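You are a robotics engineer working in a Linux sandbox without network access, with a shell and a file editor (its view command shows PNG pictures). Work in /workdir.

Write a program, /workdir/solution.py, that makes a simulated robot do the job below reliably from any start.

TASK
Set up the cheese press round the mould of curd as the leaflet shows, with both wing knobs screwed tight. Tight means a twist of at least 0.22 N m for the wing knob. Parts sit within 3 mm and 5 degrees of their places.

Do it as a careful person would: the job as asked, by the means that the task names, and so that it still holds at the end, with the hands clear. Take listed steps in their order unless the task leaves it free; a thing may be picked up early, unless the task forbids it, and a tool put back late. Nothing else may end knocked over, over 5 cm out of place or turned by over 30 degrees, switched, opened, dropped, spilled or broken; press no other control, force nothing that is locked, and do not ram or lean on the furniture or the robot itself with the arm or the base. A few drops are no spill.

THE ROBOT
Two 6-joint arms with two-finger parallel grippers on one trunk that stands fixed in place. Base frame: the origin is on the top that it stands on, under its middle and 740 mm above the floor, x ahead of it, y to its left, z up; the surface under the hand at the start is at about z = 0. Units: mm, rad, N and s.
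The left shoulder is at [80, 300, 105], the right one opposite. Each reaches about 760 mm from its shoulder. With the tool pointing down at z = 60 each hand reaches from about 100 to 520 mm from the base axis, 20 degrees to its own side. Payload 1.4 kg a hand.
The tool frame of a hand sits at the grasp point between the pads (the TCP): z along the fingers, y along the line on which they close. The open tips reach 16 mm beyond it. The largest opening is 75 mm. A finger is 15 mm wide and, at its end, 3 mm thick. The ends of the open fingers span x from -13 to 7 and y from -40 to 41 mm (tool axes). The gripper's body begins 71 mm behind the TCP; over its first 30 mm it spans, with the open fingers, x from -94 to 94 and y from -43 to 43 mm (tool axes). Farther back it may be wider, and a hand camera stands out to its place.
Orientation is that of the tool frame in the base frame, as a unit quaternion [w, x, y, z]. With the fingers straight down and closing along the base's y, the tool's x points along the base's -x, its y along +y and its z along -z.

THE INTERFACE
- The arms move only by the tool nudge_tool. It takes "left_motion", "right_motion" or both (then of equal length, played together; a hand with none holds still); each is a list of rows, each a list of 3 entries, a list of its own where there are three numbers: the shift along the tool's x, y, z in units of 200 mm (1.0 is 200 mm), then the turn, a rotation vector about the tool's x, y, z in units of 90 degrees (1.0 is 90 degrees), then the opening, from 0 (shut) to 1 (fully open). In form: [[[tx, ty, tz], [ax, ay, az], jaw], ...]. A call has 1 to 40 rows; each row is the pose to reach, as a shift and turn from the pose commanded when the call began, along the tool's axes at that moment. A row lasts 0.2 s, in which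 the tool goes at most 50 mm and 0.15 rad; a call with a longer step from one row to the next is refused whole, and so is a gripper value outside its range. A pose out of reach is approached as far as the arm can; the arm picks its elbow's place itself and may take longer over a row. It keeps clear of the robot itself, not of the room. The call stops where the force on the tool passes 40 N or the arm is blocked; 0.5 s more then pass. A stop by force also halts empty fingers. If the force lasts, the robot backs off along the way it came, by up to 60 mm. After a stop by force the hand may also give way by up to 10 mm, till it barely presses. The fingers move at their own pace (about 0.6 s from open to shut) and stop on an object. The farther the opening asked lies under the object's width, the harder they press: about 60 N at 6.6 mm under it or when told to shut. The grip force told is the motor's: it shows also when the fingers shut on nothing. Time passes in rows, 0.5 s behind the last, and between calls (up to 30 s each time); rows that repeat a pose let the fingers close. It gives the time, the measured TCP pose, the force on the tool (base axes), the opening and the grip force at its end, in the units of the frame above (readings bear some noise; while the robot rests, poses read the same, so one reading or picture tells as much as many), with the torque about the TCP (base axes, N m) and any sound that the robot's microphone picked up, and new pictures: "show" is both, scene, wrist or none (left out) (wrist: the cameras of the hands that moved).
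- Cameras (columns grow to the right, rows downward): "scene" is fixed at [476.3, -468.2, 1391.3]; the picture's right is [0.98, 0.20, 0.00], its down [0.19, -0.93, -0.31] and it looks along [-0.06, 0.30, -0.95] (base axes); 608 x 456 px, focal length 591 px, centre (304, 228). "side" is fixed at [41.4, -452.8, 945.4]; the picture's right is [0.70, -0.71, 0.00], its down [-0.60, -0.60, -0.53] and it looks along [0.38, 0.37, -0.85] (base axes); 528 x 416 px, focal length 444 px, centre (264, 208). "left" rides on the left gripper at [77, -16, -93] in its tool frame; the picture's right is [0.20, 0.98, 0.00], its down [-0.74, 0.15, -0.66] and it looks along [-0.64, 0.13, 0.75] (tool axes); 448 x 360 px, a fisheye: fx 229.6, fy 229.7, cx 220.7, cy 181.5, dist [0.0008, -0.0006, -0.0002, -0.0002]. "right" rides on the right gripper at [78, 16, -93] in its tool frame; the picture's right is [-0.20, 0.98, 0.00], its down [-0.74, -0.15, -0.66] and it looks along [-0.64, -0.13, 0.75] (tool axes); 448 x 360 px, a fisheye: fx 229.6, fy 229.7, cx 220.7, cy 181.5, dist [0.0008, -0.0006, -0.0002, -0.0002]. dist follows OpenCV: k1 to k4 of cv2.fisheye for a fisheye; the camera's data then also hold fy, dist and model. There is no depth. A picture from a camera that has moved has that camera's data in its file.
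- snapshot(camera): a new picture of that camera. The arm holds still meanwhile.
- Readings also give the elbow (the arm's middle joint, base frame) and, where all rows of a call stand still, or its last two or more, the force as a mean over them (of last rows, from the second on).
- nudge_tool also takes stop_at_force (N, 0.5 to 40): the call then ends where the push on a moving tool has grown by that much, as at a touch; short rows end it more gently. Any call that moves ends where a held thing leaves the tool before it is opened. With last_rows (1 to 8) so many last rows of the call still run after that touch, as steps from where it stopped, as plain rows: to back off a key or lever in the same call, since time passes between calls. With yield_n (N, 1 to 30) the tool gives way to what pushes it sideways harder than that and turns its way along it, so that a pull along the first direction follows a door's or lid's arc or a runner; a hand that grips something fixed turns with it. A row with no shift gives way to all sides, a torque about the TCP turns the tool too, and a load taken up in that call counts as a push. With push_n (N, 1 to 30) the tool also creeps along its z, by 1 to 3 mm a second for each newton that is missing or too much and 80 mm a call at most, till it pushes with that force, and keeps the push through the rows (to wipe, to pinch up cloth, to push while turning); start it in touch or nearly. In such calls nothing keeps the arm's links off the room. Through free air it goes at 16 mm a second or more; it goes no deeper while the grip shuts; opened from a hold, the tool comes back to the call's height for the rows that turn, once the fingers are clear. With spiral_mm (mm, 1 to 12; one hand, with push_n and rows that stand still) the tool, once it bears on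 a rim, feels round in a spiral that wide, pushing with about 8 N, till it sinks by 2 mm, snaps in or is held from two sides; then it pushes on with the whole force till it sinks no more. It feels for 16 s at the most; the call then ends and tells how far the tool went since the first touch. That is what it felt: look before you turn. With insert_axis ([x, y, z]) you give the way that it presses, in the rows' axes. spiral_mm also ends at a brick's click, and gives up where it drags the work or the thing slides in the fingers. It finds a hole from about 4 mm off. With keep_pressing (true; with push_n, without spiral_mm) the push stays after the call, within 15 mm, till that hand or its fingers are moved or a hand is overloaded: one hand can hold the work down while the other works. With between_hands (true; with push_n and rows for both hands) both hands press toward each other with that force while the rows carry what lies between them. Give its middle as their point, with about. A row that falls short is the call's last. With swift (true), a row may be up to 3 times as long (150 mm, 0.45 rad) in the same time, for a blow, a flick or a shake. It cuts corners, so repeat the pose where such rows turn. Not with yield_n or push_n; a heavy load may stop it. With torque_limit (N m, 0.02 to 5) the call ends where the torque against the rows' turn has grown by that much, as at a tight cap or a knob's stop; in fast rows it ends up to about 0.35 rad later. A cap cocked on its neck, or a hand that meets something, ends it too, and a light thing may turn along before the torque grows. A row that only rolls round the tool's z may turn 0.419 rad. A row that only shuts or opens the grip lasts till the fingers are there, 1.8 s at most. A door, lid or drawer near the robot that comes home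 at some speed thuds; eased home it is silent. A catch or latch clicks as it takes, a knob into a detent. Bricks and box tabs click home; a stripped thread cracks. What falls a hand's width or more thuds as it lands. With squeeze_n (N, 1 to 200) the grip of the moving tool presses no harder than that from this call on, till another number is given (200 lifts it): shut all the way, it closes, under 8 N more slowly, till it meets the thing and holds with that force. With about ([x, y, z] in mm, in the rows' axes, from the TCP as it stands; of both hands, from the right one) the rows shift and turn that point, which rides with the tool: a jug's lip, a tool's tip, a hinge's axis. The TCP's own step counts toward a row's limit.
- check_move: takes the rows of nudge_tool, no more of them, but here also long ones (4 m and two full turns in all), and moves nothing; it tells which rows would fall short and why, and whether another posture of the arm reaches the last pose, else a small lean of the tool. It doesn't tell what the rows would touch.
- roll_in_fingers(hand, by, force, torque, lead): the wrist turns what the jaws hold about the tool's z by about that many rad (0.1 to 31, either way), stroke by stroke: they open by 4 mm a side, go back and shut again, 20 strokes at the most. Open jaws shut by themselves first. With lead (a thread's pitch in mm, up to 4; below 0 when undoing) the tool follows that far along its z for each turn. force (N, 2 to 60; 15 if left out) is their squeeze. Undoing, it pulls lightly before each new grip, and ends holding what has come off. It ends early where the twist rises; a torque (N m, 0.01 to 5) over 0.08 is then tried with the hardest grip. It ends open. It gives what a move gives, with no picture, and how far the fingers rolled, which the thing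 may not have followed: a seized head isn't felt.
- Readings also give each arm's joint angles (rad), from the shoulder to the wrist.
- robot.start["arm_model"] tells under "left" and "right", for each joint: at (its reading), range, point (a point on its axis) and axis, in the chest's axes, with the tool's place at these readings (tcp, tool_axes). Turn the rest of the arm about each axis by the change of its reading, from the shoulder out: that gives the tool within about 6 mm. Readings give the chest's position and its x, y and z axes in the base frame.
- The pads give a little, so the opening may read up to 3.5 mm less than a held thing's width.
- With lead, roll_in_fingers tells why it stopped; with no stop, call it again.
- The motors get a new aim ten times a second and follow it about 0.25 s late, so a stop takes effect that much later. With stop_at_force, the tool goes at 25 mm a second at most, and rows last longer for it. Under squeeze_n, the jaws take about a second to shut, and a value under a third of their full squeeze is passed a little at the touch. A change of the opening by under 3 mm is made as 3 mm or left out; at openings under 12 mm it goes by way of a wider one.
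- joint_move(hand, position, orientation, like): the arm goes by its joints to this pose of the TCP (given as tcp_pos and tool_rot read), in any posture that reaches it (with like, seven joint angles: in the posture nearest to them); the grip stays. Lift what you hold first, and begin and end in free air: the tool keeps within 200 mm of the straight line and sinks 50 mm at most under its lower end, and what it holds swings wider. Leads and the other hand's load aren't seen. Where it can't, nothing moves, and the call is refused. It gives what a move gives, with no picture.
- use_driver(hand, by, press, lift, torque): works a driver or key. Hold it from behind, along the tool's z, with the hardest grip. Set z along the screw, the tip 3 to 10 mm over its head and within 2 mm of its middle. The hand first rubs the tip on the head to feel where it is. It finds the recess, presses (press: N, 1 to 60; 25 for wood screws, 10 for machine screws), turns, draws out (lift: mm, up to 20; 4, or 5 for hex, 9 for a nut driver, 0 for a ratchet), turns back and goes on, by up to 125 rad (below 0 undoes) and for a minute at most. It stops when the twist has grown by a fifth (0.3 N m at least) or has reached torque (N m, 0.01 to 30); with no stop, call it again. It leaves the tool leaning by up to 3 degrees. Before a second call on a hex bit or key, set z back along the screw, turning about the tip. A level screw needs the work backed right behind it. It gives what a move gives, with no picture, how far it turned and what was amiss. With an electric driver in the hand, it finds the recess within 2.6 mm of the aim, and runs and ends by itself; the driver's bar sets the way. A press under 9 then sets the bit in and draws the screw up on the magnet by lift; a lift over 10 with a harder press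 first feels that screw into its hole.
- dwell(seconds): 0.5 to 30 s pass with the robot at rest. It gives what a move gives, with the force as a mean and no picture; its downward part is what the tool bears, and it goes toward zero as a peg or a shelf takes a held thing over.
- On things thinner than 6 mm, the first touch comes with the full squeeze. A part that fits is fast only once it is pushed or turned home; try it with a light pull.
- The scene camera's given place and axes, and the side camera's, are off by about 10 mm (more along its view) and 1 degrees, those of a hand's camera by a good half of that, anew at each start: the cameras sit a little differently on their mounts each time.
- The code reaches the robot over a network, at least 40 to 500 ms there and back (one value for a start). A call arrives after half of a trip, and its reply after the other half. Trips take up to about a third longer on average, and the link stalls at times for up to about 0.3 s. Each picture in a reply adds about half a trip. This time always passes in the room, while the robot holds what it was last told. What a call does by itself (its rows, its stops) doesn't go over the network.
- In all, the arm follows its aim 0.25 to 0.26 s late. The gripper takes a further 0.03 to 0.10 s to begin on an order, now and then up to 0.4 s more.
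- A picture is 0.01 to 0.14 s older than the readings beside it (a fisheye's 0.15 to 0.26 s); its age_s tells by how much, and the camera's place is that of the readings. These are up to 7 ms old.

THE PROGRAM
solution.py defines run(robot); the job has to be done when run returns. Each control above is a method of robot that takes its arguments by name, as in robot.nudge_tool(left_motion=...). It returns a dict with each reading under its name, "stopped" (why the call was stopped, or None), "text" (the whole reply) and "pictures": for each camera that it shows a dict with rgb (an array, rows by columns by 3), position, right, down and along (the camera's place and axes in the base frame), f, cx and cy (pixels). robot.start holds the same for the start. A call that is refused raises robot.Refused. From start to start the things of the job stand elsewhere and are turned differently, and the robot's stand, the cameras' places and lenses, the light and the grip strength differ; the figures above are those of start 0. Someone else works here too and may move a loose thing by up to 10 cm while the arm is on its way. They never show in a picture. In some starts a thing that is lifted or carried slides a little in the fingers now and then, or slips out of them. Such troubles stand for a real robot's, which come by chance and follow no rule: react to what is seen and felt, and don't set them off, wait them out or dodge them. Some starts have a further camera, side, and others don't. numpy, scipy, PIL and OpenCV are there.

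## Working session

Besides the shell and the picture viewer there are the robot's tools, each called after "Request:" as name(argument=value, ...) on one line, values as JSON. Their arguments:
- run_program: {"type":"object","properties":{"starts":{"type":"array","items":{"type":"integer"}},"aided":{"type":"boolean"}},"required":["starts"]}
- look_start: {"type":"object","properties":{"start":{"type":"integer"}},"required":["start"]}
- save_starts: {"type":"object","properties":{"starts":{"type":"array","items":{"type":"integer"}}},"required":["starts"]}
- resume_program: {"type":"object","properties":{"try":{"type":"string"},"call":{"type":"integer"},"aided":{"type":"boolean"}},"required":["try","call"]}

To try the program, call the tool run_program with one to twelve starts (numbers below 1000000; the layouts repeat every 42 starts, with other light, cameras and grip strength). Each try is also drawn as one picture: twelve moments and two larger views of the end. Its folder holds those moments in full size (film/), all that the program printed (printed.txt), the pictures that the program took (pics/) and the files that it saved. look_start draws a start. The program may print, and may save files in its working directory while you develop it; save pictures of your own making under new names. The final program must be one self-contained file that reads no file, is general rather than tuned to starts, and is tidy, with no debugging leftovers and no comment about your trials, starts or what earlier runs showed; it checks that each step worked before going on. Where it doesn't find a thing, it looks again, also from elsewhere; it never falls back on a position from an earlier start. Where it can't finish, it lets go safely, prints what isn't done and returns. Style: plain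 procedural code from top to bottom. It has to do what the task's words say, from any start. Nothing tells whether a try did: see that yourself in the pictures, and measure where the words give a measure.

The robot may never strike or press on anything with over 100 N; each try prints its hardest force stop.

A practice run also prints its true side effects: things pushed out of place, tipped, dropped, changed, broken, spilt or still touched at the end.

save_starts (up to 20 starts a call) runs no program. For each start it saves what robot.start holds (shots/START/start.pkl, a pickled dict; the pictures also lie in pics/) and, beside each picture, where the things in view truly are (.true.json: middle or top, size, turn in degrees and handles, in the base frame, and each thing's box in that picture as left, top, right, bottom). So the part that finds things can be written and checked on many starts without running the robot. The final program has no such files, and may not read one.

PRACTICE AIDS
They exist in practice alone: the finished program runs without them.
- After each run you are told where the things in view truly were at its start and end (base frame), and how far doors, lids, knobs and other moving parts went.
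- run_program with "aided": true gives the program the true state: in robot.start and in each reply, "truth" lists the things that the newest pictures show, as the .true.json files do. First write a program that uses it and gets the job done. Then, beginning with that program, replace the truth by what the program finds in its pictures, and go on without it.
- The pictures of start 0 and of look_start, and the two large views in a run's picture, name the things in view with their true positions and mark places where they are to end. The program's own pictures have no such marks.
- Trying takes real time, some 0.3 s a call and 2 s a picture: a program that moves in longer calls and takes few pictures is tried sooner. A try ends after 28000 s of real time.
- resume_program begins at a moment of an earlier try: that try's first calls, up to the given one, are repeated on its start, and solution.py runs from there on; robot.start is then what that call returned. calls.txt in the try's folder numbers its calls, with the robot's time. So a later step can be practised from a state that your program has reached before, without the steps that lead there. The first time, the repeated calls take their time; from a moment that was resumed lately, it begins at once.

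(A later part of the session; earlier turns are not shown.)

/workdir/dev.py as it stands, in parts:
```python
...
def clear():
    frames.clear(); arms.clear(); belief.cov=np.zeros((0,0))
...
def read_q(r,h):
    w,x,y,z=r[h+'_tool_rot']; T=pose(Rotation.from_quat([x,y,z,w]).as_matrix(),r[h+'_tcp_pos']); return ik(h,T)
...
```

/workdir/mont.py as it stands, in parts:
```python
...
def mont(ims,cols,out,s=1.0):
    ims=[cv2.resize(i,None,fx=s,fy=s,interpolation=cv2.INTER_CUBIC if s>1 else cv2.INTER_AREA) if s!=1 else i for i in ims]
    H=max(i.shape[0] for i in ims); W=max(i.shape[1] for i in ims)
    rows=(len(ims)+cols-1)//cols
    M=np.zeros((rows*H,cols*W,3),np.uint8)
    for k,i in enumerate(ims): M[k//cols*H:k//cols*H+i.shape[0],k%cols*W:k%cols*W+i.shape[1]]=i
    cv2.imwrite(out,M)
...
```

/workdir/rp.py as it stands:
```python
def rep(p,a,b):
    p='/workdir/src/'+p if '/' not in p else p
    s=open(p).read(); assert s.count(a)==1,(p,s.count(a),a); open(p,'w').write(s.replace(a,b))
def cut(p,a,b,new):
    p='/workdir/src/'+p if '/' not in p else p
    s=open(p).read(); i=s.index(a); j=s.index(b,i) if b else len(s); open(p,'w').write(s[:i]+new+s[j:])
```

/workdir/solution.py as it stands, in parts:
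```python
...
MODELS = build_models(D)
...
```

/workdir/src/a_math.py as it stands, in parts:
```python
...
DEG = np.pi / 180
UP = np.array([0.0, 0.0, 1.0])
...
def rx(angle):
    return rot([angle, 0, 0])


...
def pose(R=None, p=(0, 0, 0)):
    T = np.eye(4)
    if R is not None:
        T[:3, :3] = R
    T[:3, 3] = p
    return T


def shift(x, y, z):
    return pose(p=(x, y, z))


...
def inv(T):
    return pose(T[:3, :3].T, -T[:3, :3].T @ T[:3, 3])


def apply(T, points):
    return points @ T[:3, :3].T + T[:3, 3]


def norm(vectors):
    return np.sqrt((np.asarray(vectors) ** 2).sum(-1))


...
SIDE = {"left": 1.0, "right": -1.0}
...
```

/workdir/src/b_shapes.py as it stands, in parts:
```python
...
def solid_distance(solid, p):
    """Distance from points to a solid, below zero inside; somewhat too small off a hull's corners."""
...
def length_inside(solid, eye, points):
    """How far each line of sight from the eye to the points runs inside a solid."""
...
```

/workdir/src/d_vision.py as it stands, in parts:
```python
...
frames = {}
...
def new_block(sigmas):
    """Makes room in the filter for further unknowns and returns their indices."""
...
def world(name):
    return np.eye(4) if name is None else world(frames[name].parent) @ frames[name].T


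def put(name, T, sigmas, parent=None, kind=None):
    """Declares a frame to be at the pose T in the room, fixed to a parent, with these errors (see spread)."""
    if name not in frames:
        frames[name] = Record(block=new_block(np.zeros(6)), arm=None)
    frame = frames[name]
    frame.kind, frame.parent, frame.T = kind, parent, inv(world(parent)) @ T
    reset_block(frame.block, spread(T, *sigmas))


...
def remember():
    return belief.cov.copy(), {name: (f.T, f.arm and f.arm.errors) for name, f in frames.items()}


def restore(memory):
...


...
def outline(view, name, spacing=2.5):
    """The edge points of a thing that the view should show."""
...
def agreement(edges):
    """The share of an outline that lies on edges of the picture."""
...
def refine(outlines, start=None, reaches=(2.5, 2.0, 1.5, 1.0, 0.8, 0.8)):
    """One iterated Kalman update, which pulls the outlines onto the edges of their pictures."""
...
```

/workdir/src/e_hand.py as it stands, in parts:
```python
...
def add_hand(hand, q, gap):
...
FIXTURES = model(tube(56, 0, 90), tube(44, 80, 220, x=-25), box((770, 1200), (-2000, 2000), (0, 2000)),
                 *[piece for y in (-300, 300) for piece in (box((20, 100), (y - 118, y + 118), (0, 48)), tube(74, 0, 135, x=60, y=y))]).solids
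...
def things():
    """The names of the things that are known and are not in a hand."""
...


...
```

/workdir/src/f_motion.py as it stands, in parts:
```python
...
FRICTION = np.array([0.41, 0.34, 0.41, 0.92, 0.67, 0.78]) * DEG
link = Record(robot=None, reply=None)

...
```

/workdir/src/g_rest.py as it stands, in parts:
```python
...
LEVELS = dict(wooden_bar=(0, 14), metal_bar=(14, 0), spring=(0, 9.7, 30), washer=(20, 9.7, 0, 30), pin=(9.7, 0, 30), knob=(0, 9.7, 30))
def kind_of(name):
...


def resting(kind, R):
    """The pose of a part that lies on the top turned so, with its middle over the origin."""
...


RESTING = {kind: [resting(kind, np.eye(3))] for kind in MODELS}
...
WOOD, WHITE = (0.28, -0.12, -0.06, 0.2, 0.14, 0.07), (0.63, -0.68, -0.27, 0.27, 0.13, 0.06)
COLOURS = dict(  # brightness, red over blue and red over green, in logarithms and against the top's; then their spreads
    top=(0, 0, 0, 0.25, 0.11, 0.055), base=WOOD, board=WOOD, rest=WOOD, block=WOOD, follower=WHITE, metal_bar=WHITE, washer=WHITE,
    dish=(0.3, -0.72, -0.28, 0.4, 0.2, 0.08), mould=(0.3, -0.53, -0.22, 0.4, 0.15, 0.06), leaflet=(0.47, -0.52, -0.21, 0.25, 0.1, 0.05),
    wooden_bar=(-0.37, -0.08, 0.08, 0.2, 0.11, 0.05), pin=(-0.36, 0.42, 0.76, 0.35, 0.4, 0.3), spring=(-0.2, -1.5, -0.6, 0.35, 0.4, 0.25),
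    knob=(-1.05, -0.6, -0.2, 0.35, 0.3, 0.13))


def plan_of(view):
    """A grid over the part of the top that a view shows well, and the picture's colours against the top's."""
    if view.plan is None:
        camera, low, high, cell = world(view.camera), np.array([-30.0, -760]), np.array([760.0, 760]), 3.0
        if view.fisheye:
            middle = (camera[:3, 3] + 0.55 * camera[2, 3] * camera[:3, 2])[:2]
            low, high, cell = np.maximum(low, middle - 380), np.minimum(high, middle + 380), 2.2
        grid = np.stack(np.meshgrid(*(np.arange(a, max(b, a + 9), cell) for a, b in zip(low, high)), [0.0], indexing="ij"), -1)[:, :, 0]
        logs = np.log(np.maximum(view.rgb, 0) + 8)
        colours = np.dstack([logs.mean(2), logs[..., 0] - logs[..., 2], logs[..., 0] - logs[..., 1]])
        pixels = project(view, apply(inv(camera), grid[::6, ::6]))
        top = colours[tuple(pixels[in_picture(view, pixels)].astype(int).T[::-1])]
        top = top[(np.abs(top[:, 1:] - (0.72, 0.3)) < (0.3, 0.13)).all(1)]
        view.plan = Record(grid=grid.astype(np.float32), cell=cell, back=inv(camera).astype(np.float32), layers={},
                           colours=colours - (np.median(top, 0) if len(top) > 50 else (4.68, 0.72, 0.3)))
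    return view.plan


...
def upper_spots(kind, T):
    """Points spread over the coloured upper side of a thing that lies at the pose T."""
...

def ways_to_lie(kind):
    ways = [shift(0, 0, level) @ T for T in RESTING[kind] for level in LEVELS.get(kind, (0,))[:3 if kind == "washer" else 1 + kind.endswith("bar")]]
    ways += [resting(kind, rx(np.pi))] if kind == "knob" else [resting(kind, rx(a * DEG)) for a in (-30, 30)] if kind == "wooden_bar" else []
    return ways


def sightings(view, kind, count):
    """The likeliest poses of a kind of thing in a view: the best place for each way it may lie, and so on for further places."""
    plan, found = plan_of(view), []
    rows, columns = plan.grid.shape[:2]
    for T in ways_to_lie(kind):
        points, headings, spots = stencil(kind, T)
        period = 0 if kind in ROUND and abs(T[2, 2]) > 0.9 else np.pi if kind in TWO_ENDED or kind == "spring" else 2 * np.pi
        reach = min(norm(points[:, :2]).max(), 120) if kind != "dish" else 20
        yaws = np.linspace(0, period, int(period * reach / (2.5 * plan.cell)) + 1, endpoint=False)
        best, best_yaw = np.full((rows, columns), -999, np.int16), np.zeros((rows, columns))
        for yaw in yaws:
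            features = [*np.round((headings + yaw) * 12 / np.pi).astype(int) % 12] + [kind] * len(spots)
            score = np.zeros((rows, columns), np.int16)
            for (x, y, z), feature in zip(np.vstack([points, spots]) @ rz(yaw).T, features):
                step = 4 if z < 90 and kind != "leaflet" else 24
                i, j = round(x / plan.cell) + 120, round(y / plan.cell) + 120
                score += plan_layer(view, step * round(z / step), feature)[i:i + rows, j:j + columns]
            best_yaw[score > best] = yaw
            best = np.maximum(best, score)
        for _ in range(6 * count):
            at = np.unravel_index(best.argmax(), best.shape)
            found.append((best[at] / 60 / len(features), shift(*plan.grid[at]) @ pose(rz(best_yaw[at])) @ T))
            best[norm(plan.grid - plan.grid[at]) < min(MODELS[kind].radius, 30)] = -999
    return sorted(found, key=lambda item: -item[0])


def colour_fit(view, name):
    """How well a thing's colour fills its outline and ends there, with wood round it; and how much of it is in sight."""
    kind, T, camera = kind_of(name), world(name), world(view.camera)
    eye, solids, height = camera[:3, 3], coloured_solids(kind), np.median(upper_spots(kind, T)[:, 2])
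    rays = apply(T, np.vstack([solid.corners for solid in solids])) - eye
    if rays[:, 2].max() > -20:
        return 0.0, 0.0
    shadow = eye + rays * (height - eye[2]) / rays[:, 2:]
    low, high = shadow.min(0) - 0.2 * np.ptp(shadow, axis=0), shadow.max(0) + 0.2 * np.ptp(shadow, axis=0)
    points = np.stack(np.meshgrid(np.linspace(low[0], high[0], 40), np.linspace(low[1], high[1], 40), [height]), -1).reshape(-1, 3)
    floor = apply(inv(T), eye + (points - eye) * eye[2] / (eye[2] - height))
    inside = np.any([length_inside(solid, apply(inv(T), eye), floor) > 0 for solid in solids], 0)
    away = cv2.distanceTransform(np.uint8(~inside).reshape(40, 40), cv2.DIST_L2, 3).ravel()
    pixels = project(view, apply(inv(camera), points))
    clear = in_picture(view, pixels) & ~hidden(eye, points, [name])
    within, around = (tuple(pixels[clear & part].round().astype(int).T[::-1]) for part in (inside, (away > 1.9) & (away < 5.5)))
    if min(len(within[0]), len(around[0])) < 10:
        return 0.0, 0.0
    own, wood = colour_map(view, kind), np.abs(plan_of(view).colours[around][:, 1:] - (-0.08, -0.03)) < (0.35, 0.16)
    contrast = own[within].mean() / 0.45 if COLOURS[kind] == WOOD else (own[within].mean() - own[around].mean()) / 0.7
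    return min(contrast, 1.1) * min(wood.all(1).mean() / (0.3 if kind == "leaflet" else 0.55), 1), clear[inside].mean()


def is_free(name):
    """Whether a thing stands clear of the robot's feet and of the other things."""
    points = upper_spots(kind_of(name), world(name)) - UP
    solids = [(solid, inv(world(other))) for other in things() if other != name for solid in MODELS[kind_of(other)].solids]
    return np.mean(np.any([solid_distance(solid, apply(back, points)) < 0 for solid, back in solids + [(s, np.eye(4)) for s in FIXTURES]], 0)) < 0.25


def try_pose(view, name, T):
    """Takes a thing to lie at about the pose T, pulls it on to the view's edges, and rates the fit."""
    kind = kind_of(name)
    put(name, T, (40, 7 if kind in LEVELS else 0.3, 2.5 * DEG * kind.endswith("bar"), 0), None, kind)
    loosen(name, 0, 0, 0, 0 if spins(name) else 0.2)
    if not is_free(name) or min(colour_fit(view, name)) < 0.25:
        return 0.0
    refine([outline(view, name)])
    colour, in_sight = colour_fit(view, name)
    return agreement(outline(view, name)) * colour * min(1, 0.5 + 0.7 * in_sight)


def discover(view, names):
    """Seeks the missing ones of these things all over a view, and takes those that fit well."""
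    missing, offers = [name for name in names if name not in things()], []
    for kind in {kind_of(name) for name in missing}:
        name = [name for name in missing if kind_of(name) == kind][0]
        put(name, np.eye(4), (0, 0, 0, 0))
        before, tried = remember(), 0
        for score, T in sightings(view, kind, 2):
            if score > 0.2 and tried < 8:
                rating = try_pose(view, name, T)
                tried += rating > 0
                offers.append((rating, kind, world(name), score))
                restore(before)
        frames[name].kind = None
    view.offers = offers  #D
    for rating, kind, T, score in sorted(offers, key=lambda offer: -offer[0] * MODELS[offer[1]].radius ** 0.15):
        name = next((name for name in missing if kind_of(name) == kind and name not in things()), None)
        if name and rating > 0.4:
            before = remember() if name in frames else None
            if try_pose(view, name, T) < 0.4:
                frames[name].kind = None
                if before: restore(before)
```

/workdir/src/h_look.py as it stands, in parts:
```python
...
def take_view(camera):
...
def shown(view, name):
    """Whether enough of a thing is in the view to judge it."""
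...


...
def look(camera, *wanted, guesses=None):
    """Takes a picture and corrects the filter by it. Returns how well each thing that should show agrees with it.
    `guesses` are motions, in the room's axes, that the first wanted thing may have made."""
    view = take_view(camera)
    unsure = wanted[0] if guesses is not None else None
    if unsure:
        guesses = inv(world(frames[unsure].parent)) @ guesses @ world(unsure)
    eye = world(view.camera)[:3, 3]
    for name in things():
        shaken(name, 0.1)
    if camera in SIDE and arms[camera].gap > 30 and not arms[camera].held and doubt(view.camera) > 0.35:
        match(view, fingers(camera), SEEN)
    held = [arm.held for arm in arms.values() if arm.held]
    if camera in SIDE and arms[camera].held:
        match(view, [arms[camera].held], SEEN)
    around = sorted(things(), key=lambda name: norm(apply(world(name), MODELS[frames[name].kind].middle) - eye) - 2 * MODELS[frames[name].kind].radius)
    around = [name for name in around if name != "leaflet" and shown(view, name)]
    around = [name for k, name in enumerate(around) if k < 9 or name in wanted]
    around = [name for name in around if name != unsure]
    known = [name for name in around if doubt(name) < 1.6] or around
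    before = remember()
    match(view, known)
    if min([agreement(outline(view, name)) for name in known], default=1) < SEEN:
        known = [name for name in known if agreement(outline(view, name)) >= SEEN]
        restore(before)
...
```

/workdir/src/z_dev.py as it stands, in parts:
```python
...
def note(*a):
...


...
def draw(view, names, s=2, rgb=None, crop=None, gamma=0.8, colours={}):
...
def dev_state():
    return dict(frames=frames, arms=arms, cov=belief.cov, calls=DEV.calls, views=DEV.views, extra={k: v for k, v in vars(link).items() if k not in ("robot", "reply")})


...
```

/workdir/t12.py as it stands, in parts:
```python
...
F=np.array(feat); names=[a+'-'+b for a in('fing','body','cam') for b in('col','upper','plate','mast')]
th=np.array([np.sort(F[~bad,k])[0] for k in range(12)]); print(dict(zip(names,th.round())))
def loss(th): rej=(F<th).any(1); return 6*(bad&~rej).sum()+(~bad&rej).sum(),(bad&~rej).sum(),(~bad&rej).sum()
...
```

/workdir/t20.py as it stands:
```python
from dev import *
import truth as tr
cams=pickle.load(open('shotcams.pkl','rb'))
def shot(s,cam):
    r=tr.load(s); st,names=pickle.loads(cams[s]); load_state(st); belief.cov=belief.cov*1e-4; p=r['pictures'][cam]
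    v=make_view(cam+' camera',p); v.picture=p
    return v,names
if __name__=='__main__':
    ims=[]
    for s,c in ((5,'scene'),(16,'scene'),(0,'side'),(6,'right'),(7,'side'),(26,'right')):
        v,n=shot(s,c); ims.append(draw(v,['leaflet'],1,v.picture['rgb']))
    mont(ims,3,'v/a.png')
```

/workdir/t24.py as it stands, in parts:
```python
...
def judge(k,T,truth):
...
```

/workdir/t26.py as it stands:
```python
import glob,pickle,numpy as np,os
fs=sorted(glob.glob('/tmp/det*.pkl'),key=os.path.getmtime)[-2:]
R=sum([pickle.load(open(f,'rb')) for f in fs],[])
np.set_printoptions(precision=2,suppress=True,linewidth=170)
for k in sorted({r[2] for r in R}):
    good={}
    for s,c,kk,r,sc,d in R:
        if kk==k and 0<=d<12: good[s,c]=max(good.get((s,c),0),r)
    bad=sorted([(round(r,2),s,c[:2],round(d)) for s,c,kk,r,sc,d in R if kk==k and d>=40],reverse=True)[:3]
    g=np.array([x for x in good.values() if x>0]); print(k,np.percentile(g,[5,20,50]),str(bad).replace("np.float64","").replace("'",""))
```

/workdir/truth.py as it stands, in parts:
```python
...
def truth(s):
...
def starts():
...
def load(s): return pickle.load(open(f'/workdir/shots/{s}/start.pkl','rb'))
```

```bash
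cd /workdir && python3 - <<'EOF'
from rp import *
rep('g_rest.py','    return min(contrast, 1.1)','    view.last = (own[within].mean(), own[around].mean(), wood.all(1).mean(), clear[inside].mean())  #D\n    return min(contrast, 1.1)')
EOF
cat > t27.py <<'EOF'
from t24 import *
S={}
for s in tr.starts()[::2]:
    for cam in ('scene','side','left','right'):
        v,names=shot(s,cam); W={n:world(n) for n in names}
        for n in names:
            if n.endswith('2'): continue
            mem=remember(); k=kind_of(n)
            if colour_fit(v,n)[1]<0.7: continue
            put(n,W[n],(40,7 if k in LEVELS else .3,0,0),None,k); refine([outline(v,n)]); colour_fit(v,n)
            S.setdefault((k,'wrist' if cam in SIDE else cam),[]).append((agreement(outline(v,n)),*v.last)); restore(mem)
for k in sorted(S):
    a=np.array(S[k]); print(*k,len(a),*[np.percentile(a[:,i],[10,50] if i!=2 else [90,50]).round(2) for i in range(4)])
EOF
OMP_NUM_THREADS=1 python3 t27.py
```

```text
base scene 19 [0.66 0.71] [0.46 0.55] [0.19 0.07] [0.89 0.96]
base side 9 [0.61 0.69] [0.43 0.51] [0.13 0.06] [0.76 0.86]
base wrist 12 [0.61 0.71] [0.44 0.51] [0.17 0.12] [0.86 0.94]
block scene 19 [0.74 0.78] [0.43 0.66] [0.19 0.06] [0.88 0.95]
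block side 19 [0.65 0.77] [0.43 0.52] [0.16 0.08] [0.88 0.93]
block wrist 11 [0.66 0.74] [0.49 0.57] [0.23 0.08] [0.87 0.99]
board scene 17 [0.71 0.76] [0.39 0.47] [0.24 0.13] [0.95 0.99]
board side 20 [0.59 0.67] [0.4  0.46] [0.26 0.11] [0.93 0.96]
board wrist 13 [0.57 0.61] [0.51 0.56] [0.28 0.21] [0.95 0.99]
dish scene 18 [0.61 0.69] [0.82 0.88] [0.01 0.  ] [0.99 1.  ]
dish side 20 [0.62 0.69] [0.7  0.77] [0.01 0.  ] [0.97 1.  ]
dish wrist 10 [0.62 0.69] [0.72 0.81] [0. 0.] [0.94 0.99]
follower scene 20 [0.66 0.72] [0.87 0.92] [0. 0.] [1. 1.]
follower side 16 [0.63 0.7 ] [0.8  0.85] [0. 0.] [1. 1.]
follower wrist 15 [0.62 0.65] [0.87 0.89] [0. 0.] [1. 1.]
knob scene 19 [0.59 0.67] [0.67 0.82] [0.09 0.04] [0.99 1.  ]
knob side 18 [0.59 0.67] [0.58 0.69] [0.07 0.03] [0.94 1.  ]
knob wrist 9 [0.62 0.66] [0.75 0.79] [0.06 0.02] [0.89 0.93]
leaflet scene 14 [0.57 0.62] [0.75 0.79] [0.31 0.16] [0.64 0.79]
leaflet side 13 [0.49 0.55] [0.74 0.75] [0.49 0.32] [0.52 0.66]
metal_bar scene 19 [0.81 0.89] [0.85 0.89] [0.01 0.  ] [0.88 0.94]
metal_bar side 12 [0.69 0.8 ] [0.72 0.81] [0.02 0.  ] [0.78 0.87]
metal_bar wrist 2 [0.84 0.89] [0.88 0.88] [0. 0.] [0.96 0.96]
mould scene 20 [0.75 0.81] [0.86 0.93] [0.04 0.  ] [0.98 1.  ]
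mould side 13 [0.72 0.79] [0.85 0.91] [0.08 0.01] [0.84 0.99]
pin scene 19 [0.69 0.77] [0.78 0.9 ] [0.61 0.4 ] [0.31 0.55]
pin side 19 [0.58 0.68] [0.64 0.77] [0.59 0.37] [0.31 0.64]
pin wrist 14 [0.71 0.74] [0.51 0.59] [0.36 0.28] [0.55 0.7 ]
rest scene 2 [0.7 0.7] [0.32 0.46] [0.6  0.35] [0.87 0.92]
rest side 1 [0.69 0.69] [0.41 0.41] [0.17 0.17] [0.96 0.96]
spring scene 21 [0.78 0.88] [0.65 0.79] [0.12 0.05] [0.59 0.86]
spring side 18 [0.74 0.83] [0.51 0.64] [0.06 0.02] [0.8  0.92]
spring wrist 12 [0.76 0.85] [0.67 0.72] [0.02 0.01] [0.89 0.95]
washer scene 18 [0.85 0.88] [0.88 0.91] [0.09 0.04] [0.89 0.96]
washer side 20 [0.73 0.81] [0.73 0.87] [0.05 0.02] [0.92 0.96]
washer wrist 20 [0.67 0.71] [0.67 0.83] [0.01 0.  ] [0.91 0.94]
wooden_bar scene 17 [0.64 0.73] [0.28 0.79] [0.22 0.15] [0.9  0.97]
wooden_bar side 13 [0.68 0.78] [0.49 0.67] [0.21 0.15] [0.81 0.92]
```

```bash
cd /workdir && python3 - <<'EOF'
from rp import *
rep('g_rest.py','''    low, high = shadow.min(0) - 0.2 * np.ptp(shadow, axis=0), shadow.max(0) + 0.2 * np.ptp(shadow, axis=0)
    points = np.stack(np.meshgrid(np.linspace(low[0], high[0], 40), np.linspace(low[1], high[1], 40), [height]), -1).reshape(-1, 3)
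''','''    pixel = norm(shadow.mean(0) - eye) / view.f
    steps = np.linspace(-1, 1, 48) * (0.6 * np.ptp(shadow, axis=0).max() + 5 * pixel)
    points = np.stack(np.meshgrid(steps, steps, [0.0]), -1).reshape(-1, 3) + (shadow.min(0) + shadow.max(0)) / 2
''')
rep('g_rest.py','''.reshape(40, 40), cv2.DIST_L2, 3).ravel()''','''.reshape(48, 48), cv2.DIST_L2, 3).ravel() - 2 * pixel / (steps[1] - steps[0])''')
rep('g_rest.py','(away > 1.9) & (away < 5.5)','(away > 0.5) & (away < 5)')
rep('g_rest.py','''    contrast = own[within].mean() / 0.45 if COLOURS[kind] == WOOD else (own[within].mean() - own[around].mean()) / 0.7
''','''    contrast = (own[within].mean() - 0.8 * own[around].mean()) / (0.4 if COLOURS[kind] == WOOD or kind == "leaflet" else 0.7)
''')
rep('g_rest.py','(-0.37, -0.08, 0.08, 0.2, 0.11, 0.05)','(-0.37, -0.1, 0.08, 0.22, 0.15, 0.06)')
cut('g_rest.py','def is_free','def try_pose','''def is_free(view, name):
    """Whether a thing stands clear of the robot's feet and of the other things, and isn't its twin seen once more."""
    eye, points = world(view.camera)[:3, 3], upper_spots(kind_of(name), world(name)) - UP
    taken = np.any([solid_distance(solid, points) < 0 for solid in FIXTURES], 0)
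    for other in set(things()) - {name}:
        back, twin = inv(world(other)), kind_of(other) == kind_of(name)
        for solid in MODELS[kind_of(other)].solids:
            taken |= length_inside(solid, apply(back, eye), apply(back, 2 * points - eye)) > 0 if twin else solid_distance(solid, apply(back, points)) < 0
    return taken.mean() < 0.25


''')
rep('g_rest.py','not is_free(name)','not is_free(view, name)')
rep('g_rest.py','MODELS[offer[1]].radius ** 0.15','MODELS[offer[1]].radius ** 0.1')
EOF
(OMP_NUM_THREADS=1 python3 t24.py 0,5,16,1,7,12 scene,side,left,right > /tmp/o1 &  OMP_NUM_THREADS=1 python3 t24.py 28,33,40,15,17,22 scene,side,left,right > /tmp/o2; wait); cat /tmp/o1 /tmp/o2 | tr -d "'" | grep -v "{} missed \[\]"; sed -i 's/round(r,2)/round(float(r),2)/' t26.py; python3 t26.py
```

```text
0 scene 7s 16 bad {mould: 119} missed []
0 side 7s 15 bad {spring 2: 440} missed [spring 2]
0 left 7s 6 bad {base: 15, spring 2: 38} missed [base, pin, spring 2]
0 right 7s 2 bad {} missed [knob 2]
5 side 7s 12 bad {pin: 123, spring 1: 33, spring 2: 32} missed [pin, spring 1, spring 2]
5 left 7s 4 bad {} missed [pin]
16 scene 8s 17 bad {dish: 15, leaflet: 68} missed [leaflet]
16 side 7s 15 bad {dish: 22, pin: 103} missed [dish, pin]
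16 left 6s 3 bad {} missed [base]
1 scene 7s 16 bad {leaflet: 28} missed [wooden_bar, leaflet]
1 side 7s 15 bad {pin: 109, spring 1: 31, washer 2: 243} missed [pin, spring 2]
1 left 7s 5 bad {base: 19, mould: 561} missed [base]
7 scene 7s 14 bad {leaflet: 114} missed [leaflet]
7 side 7s 9 bad {} missed [knob 1, knob 2, leaflet]
7 left 7s 5 bad {base: 14, metal_bar: 18} missed [base, pin, board]
12 scene 7s 15 bad {} missed [wooden_bar, rest]
12 left 6s 5 bad {} missed [pin, board]
12 right 6s 2 bad {} missed [knob 2]
28 left 7s 6 bad {mould: 385} missed [pin, board]
33 side 7s 12 bad {} missed [block]
33 right 8s 7 bad {} missed [washer 2]
40 scene 7s 14 bad {} missed [rest]
40 side 7s 12 bad {spring 2: 37, knob 2: 20} missed [spring 2, knob 2]
40 left 7s 6 bad {wooden_bar: 815} missed []
40 right 7s 6 bad {metal_bar: 440} missed []
15 side 7s 10 bad {dish: 77, pin: 50} missed []
15 left 7s 5 bad {pin: 60} missed [pin]
17 scene 7s 11 bad {pin: 69} missed [pin]
17 side 7s 15 bad {washer 2: 395} missed []
17 left 7s 5 bad {base: 14} missed [base, pin, washer 2, board]
22 side 6s 11 bad {} missed [knob 2]
22 left 6s 3 bad {} missed [pin, board]
22 right 7s 6 bad {metal_bar: 707} missed []
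base [0.47 0.57 0.69] [(0.36, 40, si, 42), (0.29, 7, sc, 47), (0.28, 1, si, 210)]
block [0.62 0.69 0.8 ] [(0.5, 17, si, 464), (0.48, 28, si, 342), (0.46, 15, si, 583)]
board [0.26 0.36 0.46] [(0.49, 1, sc, 229), (0.47, 15, sc, 369), (0.46, 40, si, 224)]
dish [0.53 0.65 0.71] [(0.6, 15, si, 77), (0.4, 40, ri, 803), (0.4, 28, sc, 458)]
follower [0.62 0.68 0.76] [(0.43, 28, sc, 478), (0.42, 1, si, 628), (0.4, 28, si, 123)]
knob [0.53 0.63 0.72] [(0.42, 33, si, 51), (0.35, 5, si, 698), (0.34, 22, sc, 136)]
leaflet [0.29 0.48 0.53] [(0.52, 7, sc, 114), (0.5, 1, sc, 101), (0.49, 7, sc, 106)]
metal_bar [0.71 0.85 0.97] [(0.81, 28, sc, 48), (0.71, 28, sc, 71), (0.67, 12, sc, 94)]
mould [0.62 0.78 0.85] [(0.58, 28, sc, 416), (0.48, 0, sc, 120), (0.46, 1, le, 561)]
pin [0.3  0.36 0.51] [(0.77, 28, sc, 60), (0.7, 15, si, 49), (0.65, 7, sc, 60)]
rest [0.41 0.48 0.59] [(0.35, 40, si, 383), (0.29, 17, si, 318), (0.26, 40, si, 214)]
spring [0.66 0.76 0.85] [(0.73, 1, le, 45), (0.67, 33, le, 49), (0.66, 0, le, 40)]
washer [0.69 0.76 0.83] [(0.8, 5, si, 49), (0.77, 22, si, 46), (0.64, 7, si, 426)]
wooden_bar [0.26 0.33 0.62] [(0.61, 40, le, 815), (0.59, 40, le, 831), (0.59, 40, le, 793)]
```

```bash
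cd /workdir && python3 - <<'EOF'
from rp import *
cut('g_rest.py','def ways_to_lie','def sightings','''def ways_to_lie(kind):
    """The poses in which a kind of thing is sought, the usual one first."""
    ways = [shift(0, 0, level) @ T for T in RESTING[kind] for level in LEVELS.get(kind, (0,))[:3 if kind == "washer" else 1 + kind.endswith("bar")]]
    others = dict(knob=[rx(np.pi)], wooden_bar=[rx(-30 * DEG), rx(30 * DEG)]).get(kind, [])
    return (ways[::-1] if kind == "knob" else ways) + [resting(kind, R) for R in others]


''')
rep('g_rest.py','    for T in ways_to_lie(kind):\n','    for way, T in enumerate(ways_to_lie(kind)):\n')
rep('g_rest.py','found.append((best[at] / 60 / len(features), shift','found.append((best[at] / 60 / len(features), 1 if way == 0 else 0.7 if kind == "pin" else 0.88, shift')
rep('g_rest.py','key=lambda item: -item[0])','key=lambda item: -item[0] * item[1] ** 0.5)')
rep('g_rest.py','def sightings(view, kind, count):\n    """The likeliest poses of a kind of thing in a view: the best place for each way it may lie, and so on for further places."""','def sightings(view, kind):\n    """Where a kind of thing may be in a view, the likeliest first, as score, how usual it is to lie so, and pose."""')
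rep('g_rest.py','range(6 * count)','range(12)')
cut('g_rest.py','    refine([outline(view, name)])\n    colour',None,'''    refine([outline(view, name)])
    colour, in_sight = colour_fit(view, name)
    return agreement(outline(view, name)) * colour * min(1, 0.5 + 0.7 * in_sight)


def forget(name):
    put(name, np.eye(4), (0, 0, 0, 0))
    frames[name].proofs = 0


def discover(view, names):
    """Seeks these missing things all over a view, and takes those that fit well."""
    offers = []
    for kind, name in {kind_of(name): name for name in names}.items():
        before, tried = remember(), 0
        for score, usual, T in sightings(view, kind):
            if score > 0.2 and tried < 8:
                rating = try_pose(view, name, T)
                tried += rating > 0
                offers.append((rating * usual * MODELS[kind].radius ** 0.1, rating, kind, world(name)))
                restore(before)
        forget(name)
    view.offers = offers  #D
    for _, rating, kind, T in sorted(offers, key=lambda offer: -offer[0]):
        name = next((name for name in names if kind_of(name) == kind and name not in things()), None)
        if name and rating > LIKELY.get(kind, 0.45):
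            before = remember()
            frames[name].proofs = 1
            if try_pose(view, name, T) < LIKELY.get(kind, 0.45):
                restore(before)
                forget(name)
''')
rep('g_rest.py','def plan_of(view):','LIKELY = dict(base=0.4, board=0.33, rest=0.38, leaflet=0.35, pin=0.35, block=0.52, washer=0.55, metal_bar=0.55)\n\n\ndef plan_of(view):')
rep('g_rest.py','0.3, 0.13))\n\n\nLIKELY','0.3, 0.13))\nLIKELY')
rep('d_vision.py','frames[name] = Record(block=new_block(np.zeros(6)), arm=None)','frames[name] = Record(block=new_block(np.zeros(6)), arm=None, proofs=0)')
rep('h_look.py','    view = take_view(camera)\n    unsure','    view = link.view = take_view(camera)\n    unsure')
rep('f_motion.py','link = Record(robot=None, reply=None)','link = Record(robot=None, reply=None, view=None)')
rep('z_dev.py','if k not in ("robot", "reply")','if k not in ("robot", "reply", "view")')
rep('h_look.py','''around = [name for name in around if name != "leaflet" and shown(view, name)]''','''around = [name for name in around if (name != "leaflet" or name in wanted) and shown(view, name)]''')
open('src/h_look.py','a').write('''


# ---------------------------------------------------------------- searching

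ALL = ["base", "leaflet", "board", "rest", "dish", "mould", "follower", "block", "wooden_bar", "spring 1", "spring 2", "metal_bar",
       "washer 1", "washer 2", "knob 1", "knob 2", "pin"]


def search(camera, names):
    """Checks these things against a new picture, forgets those that it belies, and seeks those that are missing."""
    seen = look(camera, *names)
    for name in set(names) & set(seen):
        colour, in_sight = colour_fit(link.view, name)
        note("  judged", name, round(seen[name], 2), round(colour, 2), round(in_sight, 2)) if seen[name] * colour < 0.4 and in_sight > 0.6 else 0  #D
        if in_sight > 0.4 and seen[name] * colour > 0.9 * LIKELY.get(kind_of(name), 0.45):
            frames[name].proofs += 1
        elif in_sight > 0.7 and seen[name] * colour < (0.28 if frames[name].proofs < 2 else 0.12):
            forget(name)
    discover(link.view, [name for name in names if name not in things()])
''')
EOF
cat > t28.py <<'EOF'
from t24 import *
class Fake:
    def __init__(s,r): s.r=r
    def snapshot(s,camera): return dict(pictures={camera:s.r['pictures'][camera]})
def start(s):
    r=tr.load(s); clear(); link.robot=Fake(r)
    for h in SIDE: add_hand(h,read_q(r,h),75.)
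    for n in ALL: forget(n)
    return r
def rate(s):
    T=tr.truth(s); res={}
    for n in things():
        d=judge(kind_of(n),world(n),T); res[n]=d
    return res
if __name__=='__main__':
  ss=tr.starts()[int(sys.argv[1])::int(sys.argv[2])] if len(sys.argv)>2 else [int(a) for a in sys.argv[1].split(',')]
  for s in ss:
    r=start(s); t0=time.time()
    for cam in os.environ.get('CAMS','scene,side,left,right').split(','):
        search(cam,ALL)
        if os.environ.get('V'): print(cam,{n:(round(d),frames[n].proofs) for n,d in rate(s).items()})
    res=rate(s); med=np.median([d for d in res.values() if d>=0])
    print(s,f'{time.time()-t0:.0f}s med {med:.0f}','bad',{n:(round(d),frames[n].proofs) for n,d in res.items() if d>med+9},'once',[n for n in things() if frames[n].proofs<2 and res[n]<=med+9],'none',[n for n in ALL if n not in things()],flush=True)
EOF
(OMP_NUM_THREADS=1 python3 t28.py 0 2 > /tmp/o1 2>&1 &  OMP_NUM_THREADS=1 python3 t28.py 1 2 > /tmp/o2 2>&1; wait); cat /tmp/o1 /tmp/o2 | tr -d "'"
```

```text
0 14s med 23 bad {} once [rest, dish, follower, spring 2, knob 1, knob 2, pin] none [mould]
2 19s med 5 bad {base: (26, 1), metal_bar: (25, 2)} once [leaflet, mould, follower, knob 1, pin] none [rest, wooden_bar, knob 2]
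4 16s med 12 bad {} once [leaflet, block, wooden_bar, spring 1, spring 2, washer 2, knob 1, pin] none [base, rest]
6 14s med 11 bad {pin: (250, 1)} once [rest, wooden_bar, spring 1, spring 2, metal_bar, washer 2, knob 1] none [dish]
8 15s med 11 bad {} once [dish, mould, follower, spring 2, pin] none [rest]
10 20s med 12 bad {mould: (26, 1), knob 1: (21, 1)} once [board, block, spring 1, spring 2, washer 1, washer 2, pin] none [rest, wooden_bar, knob 2]
12 16s med 5 bad {} once [leaflet, rest, metal_bar] none [wooden_bar]
14 13s med 2 bad {} once [leaflet, board, block, knob 2] none [spring 2]
16 17s med 14 bad {dish: (23, 2)} once [leaflet, board, rest, block, spring 1, metal_bar, knob 1, knob 2, pin] none [mould, follower, spring 2]
19 15s med 16 bad {metal_bar: (26, 3)} once [leaflet, board, dish, follower, wooden_bar, spring 2, washer 1, washer 2, knob 1, knob 2, pin] none [rest, mould]
22 21s med 8 bad {} once [base, dish, mould, spring 2, knob 1, knob 2, pin] none [board, rest, wooden_bar]
24 15s med 12 bad {} once [leaflet, block, wooden_bar, spring 2] none [rest, knob 2]
26 16s med 14 bad {spring 1: (95, 1)} once [leaflet, rest, dish, wooden_bar, metal_bar, knob 1, knob 2] none [block, spring 2]
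28 17s med 6 bad {spring 2: (20, 1)} once [knob 1, knob 2] none [leaflet, rest, wooden_bar]
30 15s med 6 bad {wooden_bar: (20, 2)} once [leaflet, dish, spring 1, knob 1] none [rest, block]
33 15s med 24 bad {} once [leaflet, wooden_bar, washer 1, knob 2] none [rest, mould, block, knob 1]
35 9s med 7 bad {} once [rest, wooden_bar, washer 1, knob 1, knob 2] none []
37 12s med 10 bad {board: (19, 2)} once [dish, mould, block, wooden_bar, metal_bar] none [rest]
39 13s med 7 bad {leaflet: (16, 1), wooden_bar: (21, 1), pin: (128, 1)} once [mould, block, washer 2, knob 1] none [rest]
41 15s med 29 bad {dish: (72, 3), wooden_bar: (42, 2)} once [leaflet, knob 1, knob 2, pin] none [base, rest, mould]
43 14s med 2 bad {dish: (20, 2), metal_bar: (27, 2)} once [mould, spring 2, washer 1, knob 1, pin] none [leaflet, knob 2]
60 17s med 8 bad {} once [leaflet, board, spring 2] none [rest, wooden_bar, knob 2, pin]
1 14s med 13 bad {leaflet: (85, 1), board: (115, 2), pin: (140, 1)} once [rest, wooden_bar, spring 1, knob 1, knob 2] none [mould, washer 2]
3 20s med 10 bad {base: (21, 1)} once [dish, metal_bar] none [rest, wooden_bar, spring 2, knob 2, pin]
5 16s med 15 bad {metal_bar: (31, 2)} once [leaflet, rest, knob 1, pin] none [wooden_bar]
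7 20s med 14 bad {} once [leaflet, mould, metal_bar, washer 1] none [board, rest, wooden_bar, spring 2, knob 1, knob 2, pin]
9 15s med 7 bad {leaflet: (20, 1)} once [rest, mould, spring 1, spring 2, metal_bar] none [knob 2, pin]
11 14s med 19 bad {dish: (32, 1)} once [base, rest, mould, follower, block, spring 1, knob 2, pin] none []
13 13s med 5 bad {} once [spring 2, washer 2, knob 1, pin] none [rest, block]
15 17s med 26 bad {dish: (35, 2), washer 1: (35, 1), washer 2: (35, 1), pin: (116, 1)} once [wooden_bar, knob 1] none [board, rest, spring 2]
17 16s med 5 bad {wooden_bar: (26, 1), washer 1: (26, 1)} once [leaflet, rest, washer 2, knob 1, knob 2] none [board, mould]
21 19s med 7 bad {knob 1: (19, 2)} once [base, leaflet, dish, follower, block, spring 2, knob 2] none [rest, pin]
23 17s med 18 bad {} once [mould, block, wooden_bar, washer 2, knob 1] none [leaflet, rest, knob 2]
25 16s med 8 bad {} once [board, dish, washer 2, knob 2] none [rest, wooden_bar]
27 12s med 8 bad {spring 2: (44, 1)} once [mould, knob 2] none [leaflet, rest]
29 14s med 9 bad {} once [dish, follower, block, wooden_bar, spring 1, pin] none [rest]
32 16s med 11 bad {} once [dish, block, spring 1, washer 2, pin] none [wooden_bar]
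34 14s med 7 bad {leaflet: (32, 2), wooden_bar: (37, 1)} once [dish, block, spring 2, washer 2] none [rest, knob 2]
36 12s med 8 bad {leaflet: (86, 1), spring 2: (45, 1), metal_bar: (28, 1)} once [dish, wooden_bar, washer 2, pin] none [rest, block]
38 11s med 4 bad {} once [leaflet, knob 1] none [rest, pin]
40 12s med 9 bad {dish: (19, 2), wooden_bar: (854, 1)} once [leaflet, pin] none [rest]
42 14s med 12 bad {} once [leaflet, dish, block, wooden_bar, spring 2, knob 1, pin] none [rest, knob 2]
44 18s med 6 bad {} once [leaflet, dish, mould, knob 1] none [rest, wooden_bar, metal_bar, knob 2]
```

```bash
cd /workdir && cat > t29.py <<'EOF'
from t28 import *
s=int(sys.argv[1]); r=start(s); ims=[]
import builtins
def note(*a):
    if 'judged' in a[0]: print(*[round(float(x),2) if not isinstance(x,str) else x for x in a[1:]],end='; ')
search.__globals__['note']=note
for cam in os.environ.get('CAMS','scene,side,left,right').split(','):
    search(cam,ALL); print('\n',cam,str({n:(round(d),frames[n].proofs) for n,d in rate(s).items()}).replace("'",""))
    ims.append(draw(link.view,things(),1.3,link.view.picture['rgb']))
mont(ims,2,'v/a.png')
EOF
OMP_NUM_THREADS=1 python3 t29.py 41; OMP_NUM_THREADS=1 python3 t29.py 7;  OMP_NUM_THREADS=1 python3 t29.py 4
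```

```text
 scene {board: (32, 1), dish: (73, 1), follower: (24, 1), wooden_bar: (45, 1), spring 1: (37, 1), metal_bar: (26, 1), washer 1: (31, 1), washer 2: (33, 1)}

 side {leaflet: (-1, 1), board: (42, 2), dish: (76, 2), follower: (45, 2), block: (59, 1), wooden_bar: (55, 2), spring 1: (51, 2), spring 2: (58, 1), metal_bar: (24, 2), washer 1: (15, 2), washer 2: (41, 2), knob 1: (58, 1), knob 2: (34, 1), pin: (42, 1)}

 left {leaflet: (-1, 1), board: (36, 3), dish: (76, 3), follower: (44, 2), block: (52, 1), wooden_bar: (48, 2), spring 1: (42, 2), spring 2: (44, 2), metal_bar: (40, 3), washer 1: (33, 3), washer 2: (35, 3), knob 1: (54, 1), knob 2: (38, 1), pin: (36, 1)}

 right {leaflet: (-1, 1), board: (28, 3), dish: (72, 3), follower: (27, 2), block: (29, 2), wooden_bar: (42, 2), spring 1: (31, 2), spring 2: (29, 2), metal_bar: (30, 3), washer 1: (28, 3), washer 2: (28, 3), knob 1: (32, 1), knob 2: (24, 1), pin: (26, 1)}

 scene {base: (44, 1), metal_bar: (43, 1)}

 side {base: (25, 2), leaflet: (17, 1), board: (29, 1), dish: (28, 1), mould: (22, 1), follower: (25, 1), block: (23, 1), spring 1: (28, 1), metal_bar: (23, 1), washer 1: (28, 1), washer 2: (28, 1)}
board 0.5 0.54 0.77; 
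 left {base: (19, 3), leaflet: (18, 1), dish: (21, 2), mould: (18, 1), follower: (20, 1), block: (19, 1), spring 1: (23, 2), metal_bar: (18, 1), washer 1: (21, 1), washer 2: (22, 2)}

 right {base: (14, 3), leaflet: (15, 1), dish: (17, 2), mould: (5, 1), follower: (11, 2), block: (8, 2), spring 1: (21, 2), metal_bar: (11, 1), washer 1: (19, 1), washer 2: (19, 2)}

 scene {mould: (39, 1), metal_bar: (35, 1)}

 side {base: (21, 1), leaflet: (9, 1), board: (21, 1), dish: (22, 1), mould: (20, 2), follower: (20, 1), block: (20, 1), wooden_bar: (24, 1), spring 1: (21, 1), spring 2: (24, 1), metal_bar: (20, 2), washer 1: (21, 1), washer 2: (21, 1), knob 1: (21, 1), knob 2: (20, 1), pin: (19, 1)}
base 0.55 0.47 0.94; 
 left {leaflet: (8, 1), board: (12, 2), dish: (13, 2), mould: (14, 2), follower: (13, 1), block: (12, 1), wooden_bar: (19, 1), spring 1: (12, 1), spring 2: (19, 1), metal_bar: (13, 2), washer 1: (12, 2), washer 2: (13, 1), knob 1: (13, 1), knob 2: (14, 1), pin: (11, 1)}

 right {leaflet: (5, 1), board: (12, 2), dish: (13, 2), mould: (9, 2), follower: (9, 2), block: (10, 1), wooden_bar: (16, 1), spring 1: (13, 1), spring 2: (17, 1), metal_bar: (10, 2), washer 1: (12, 2), washer 2: (13, 1), knob 1: (10, 1), knob 2: (13, 2), pin: (11, 1)}
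```

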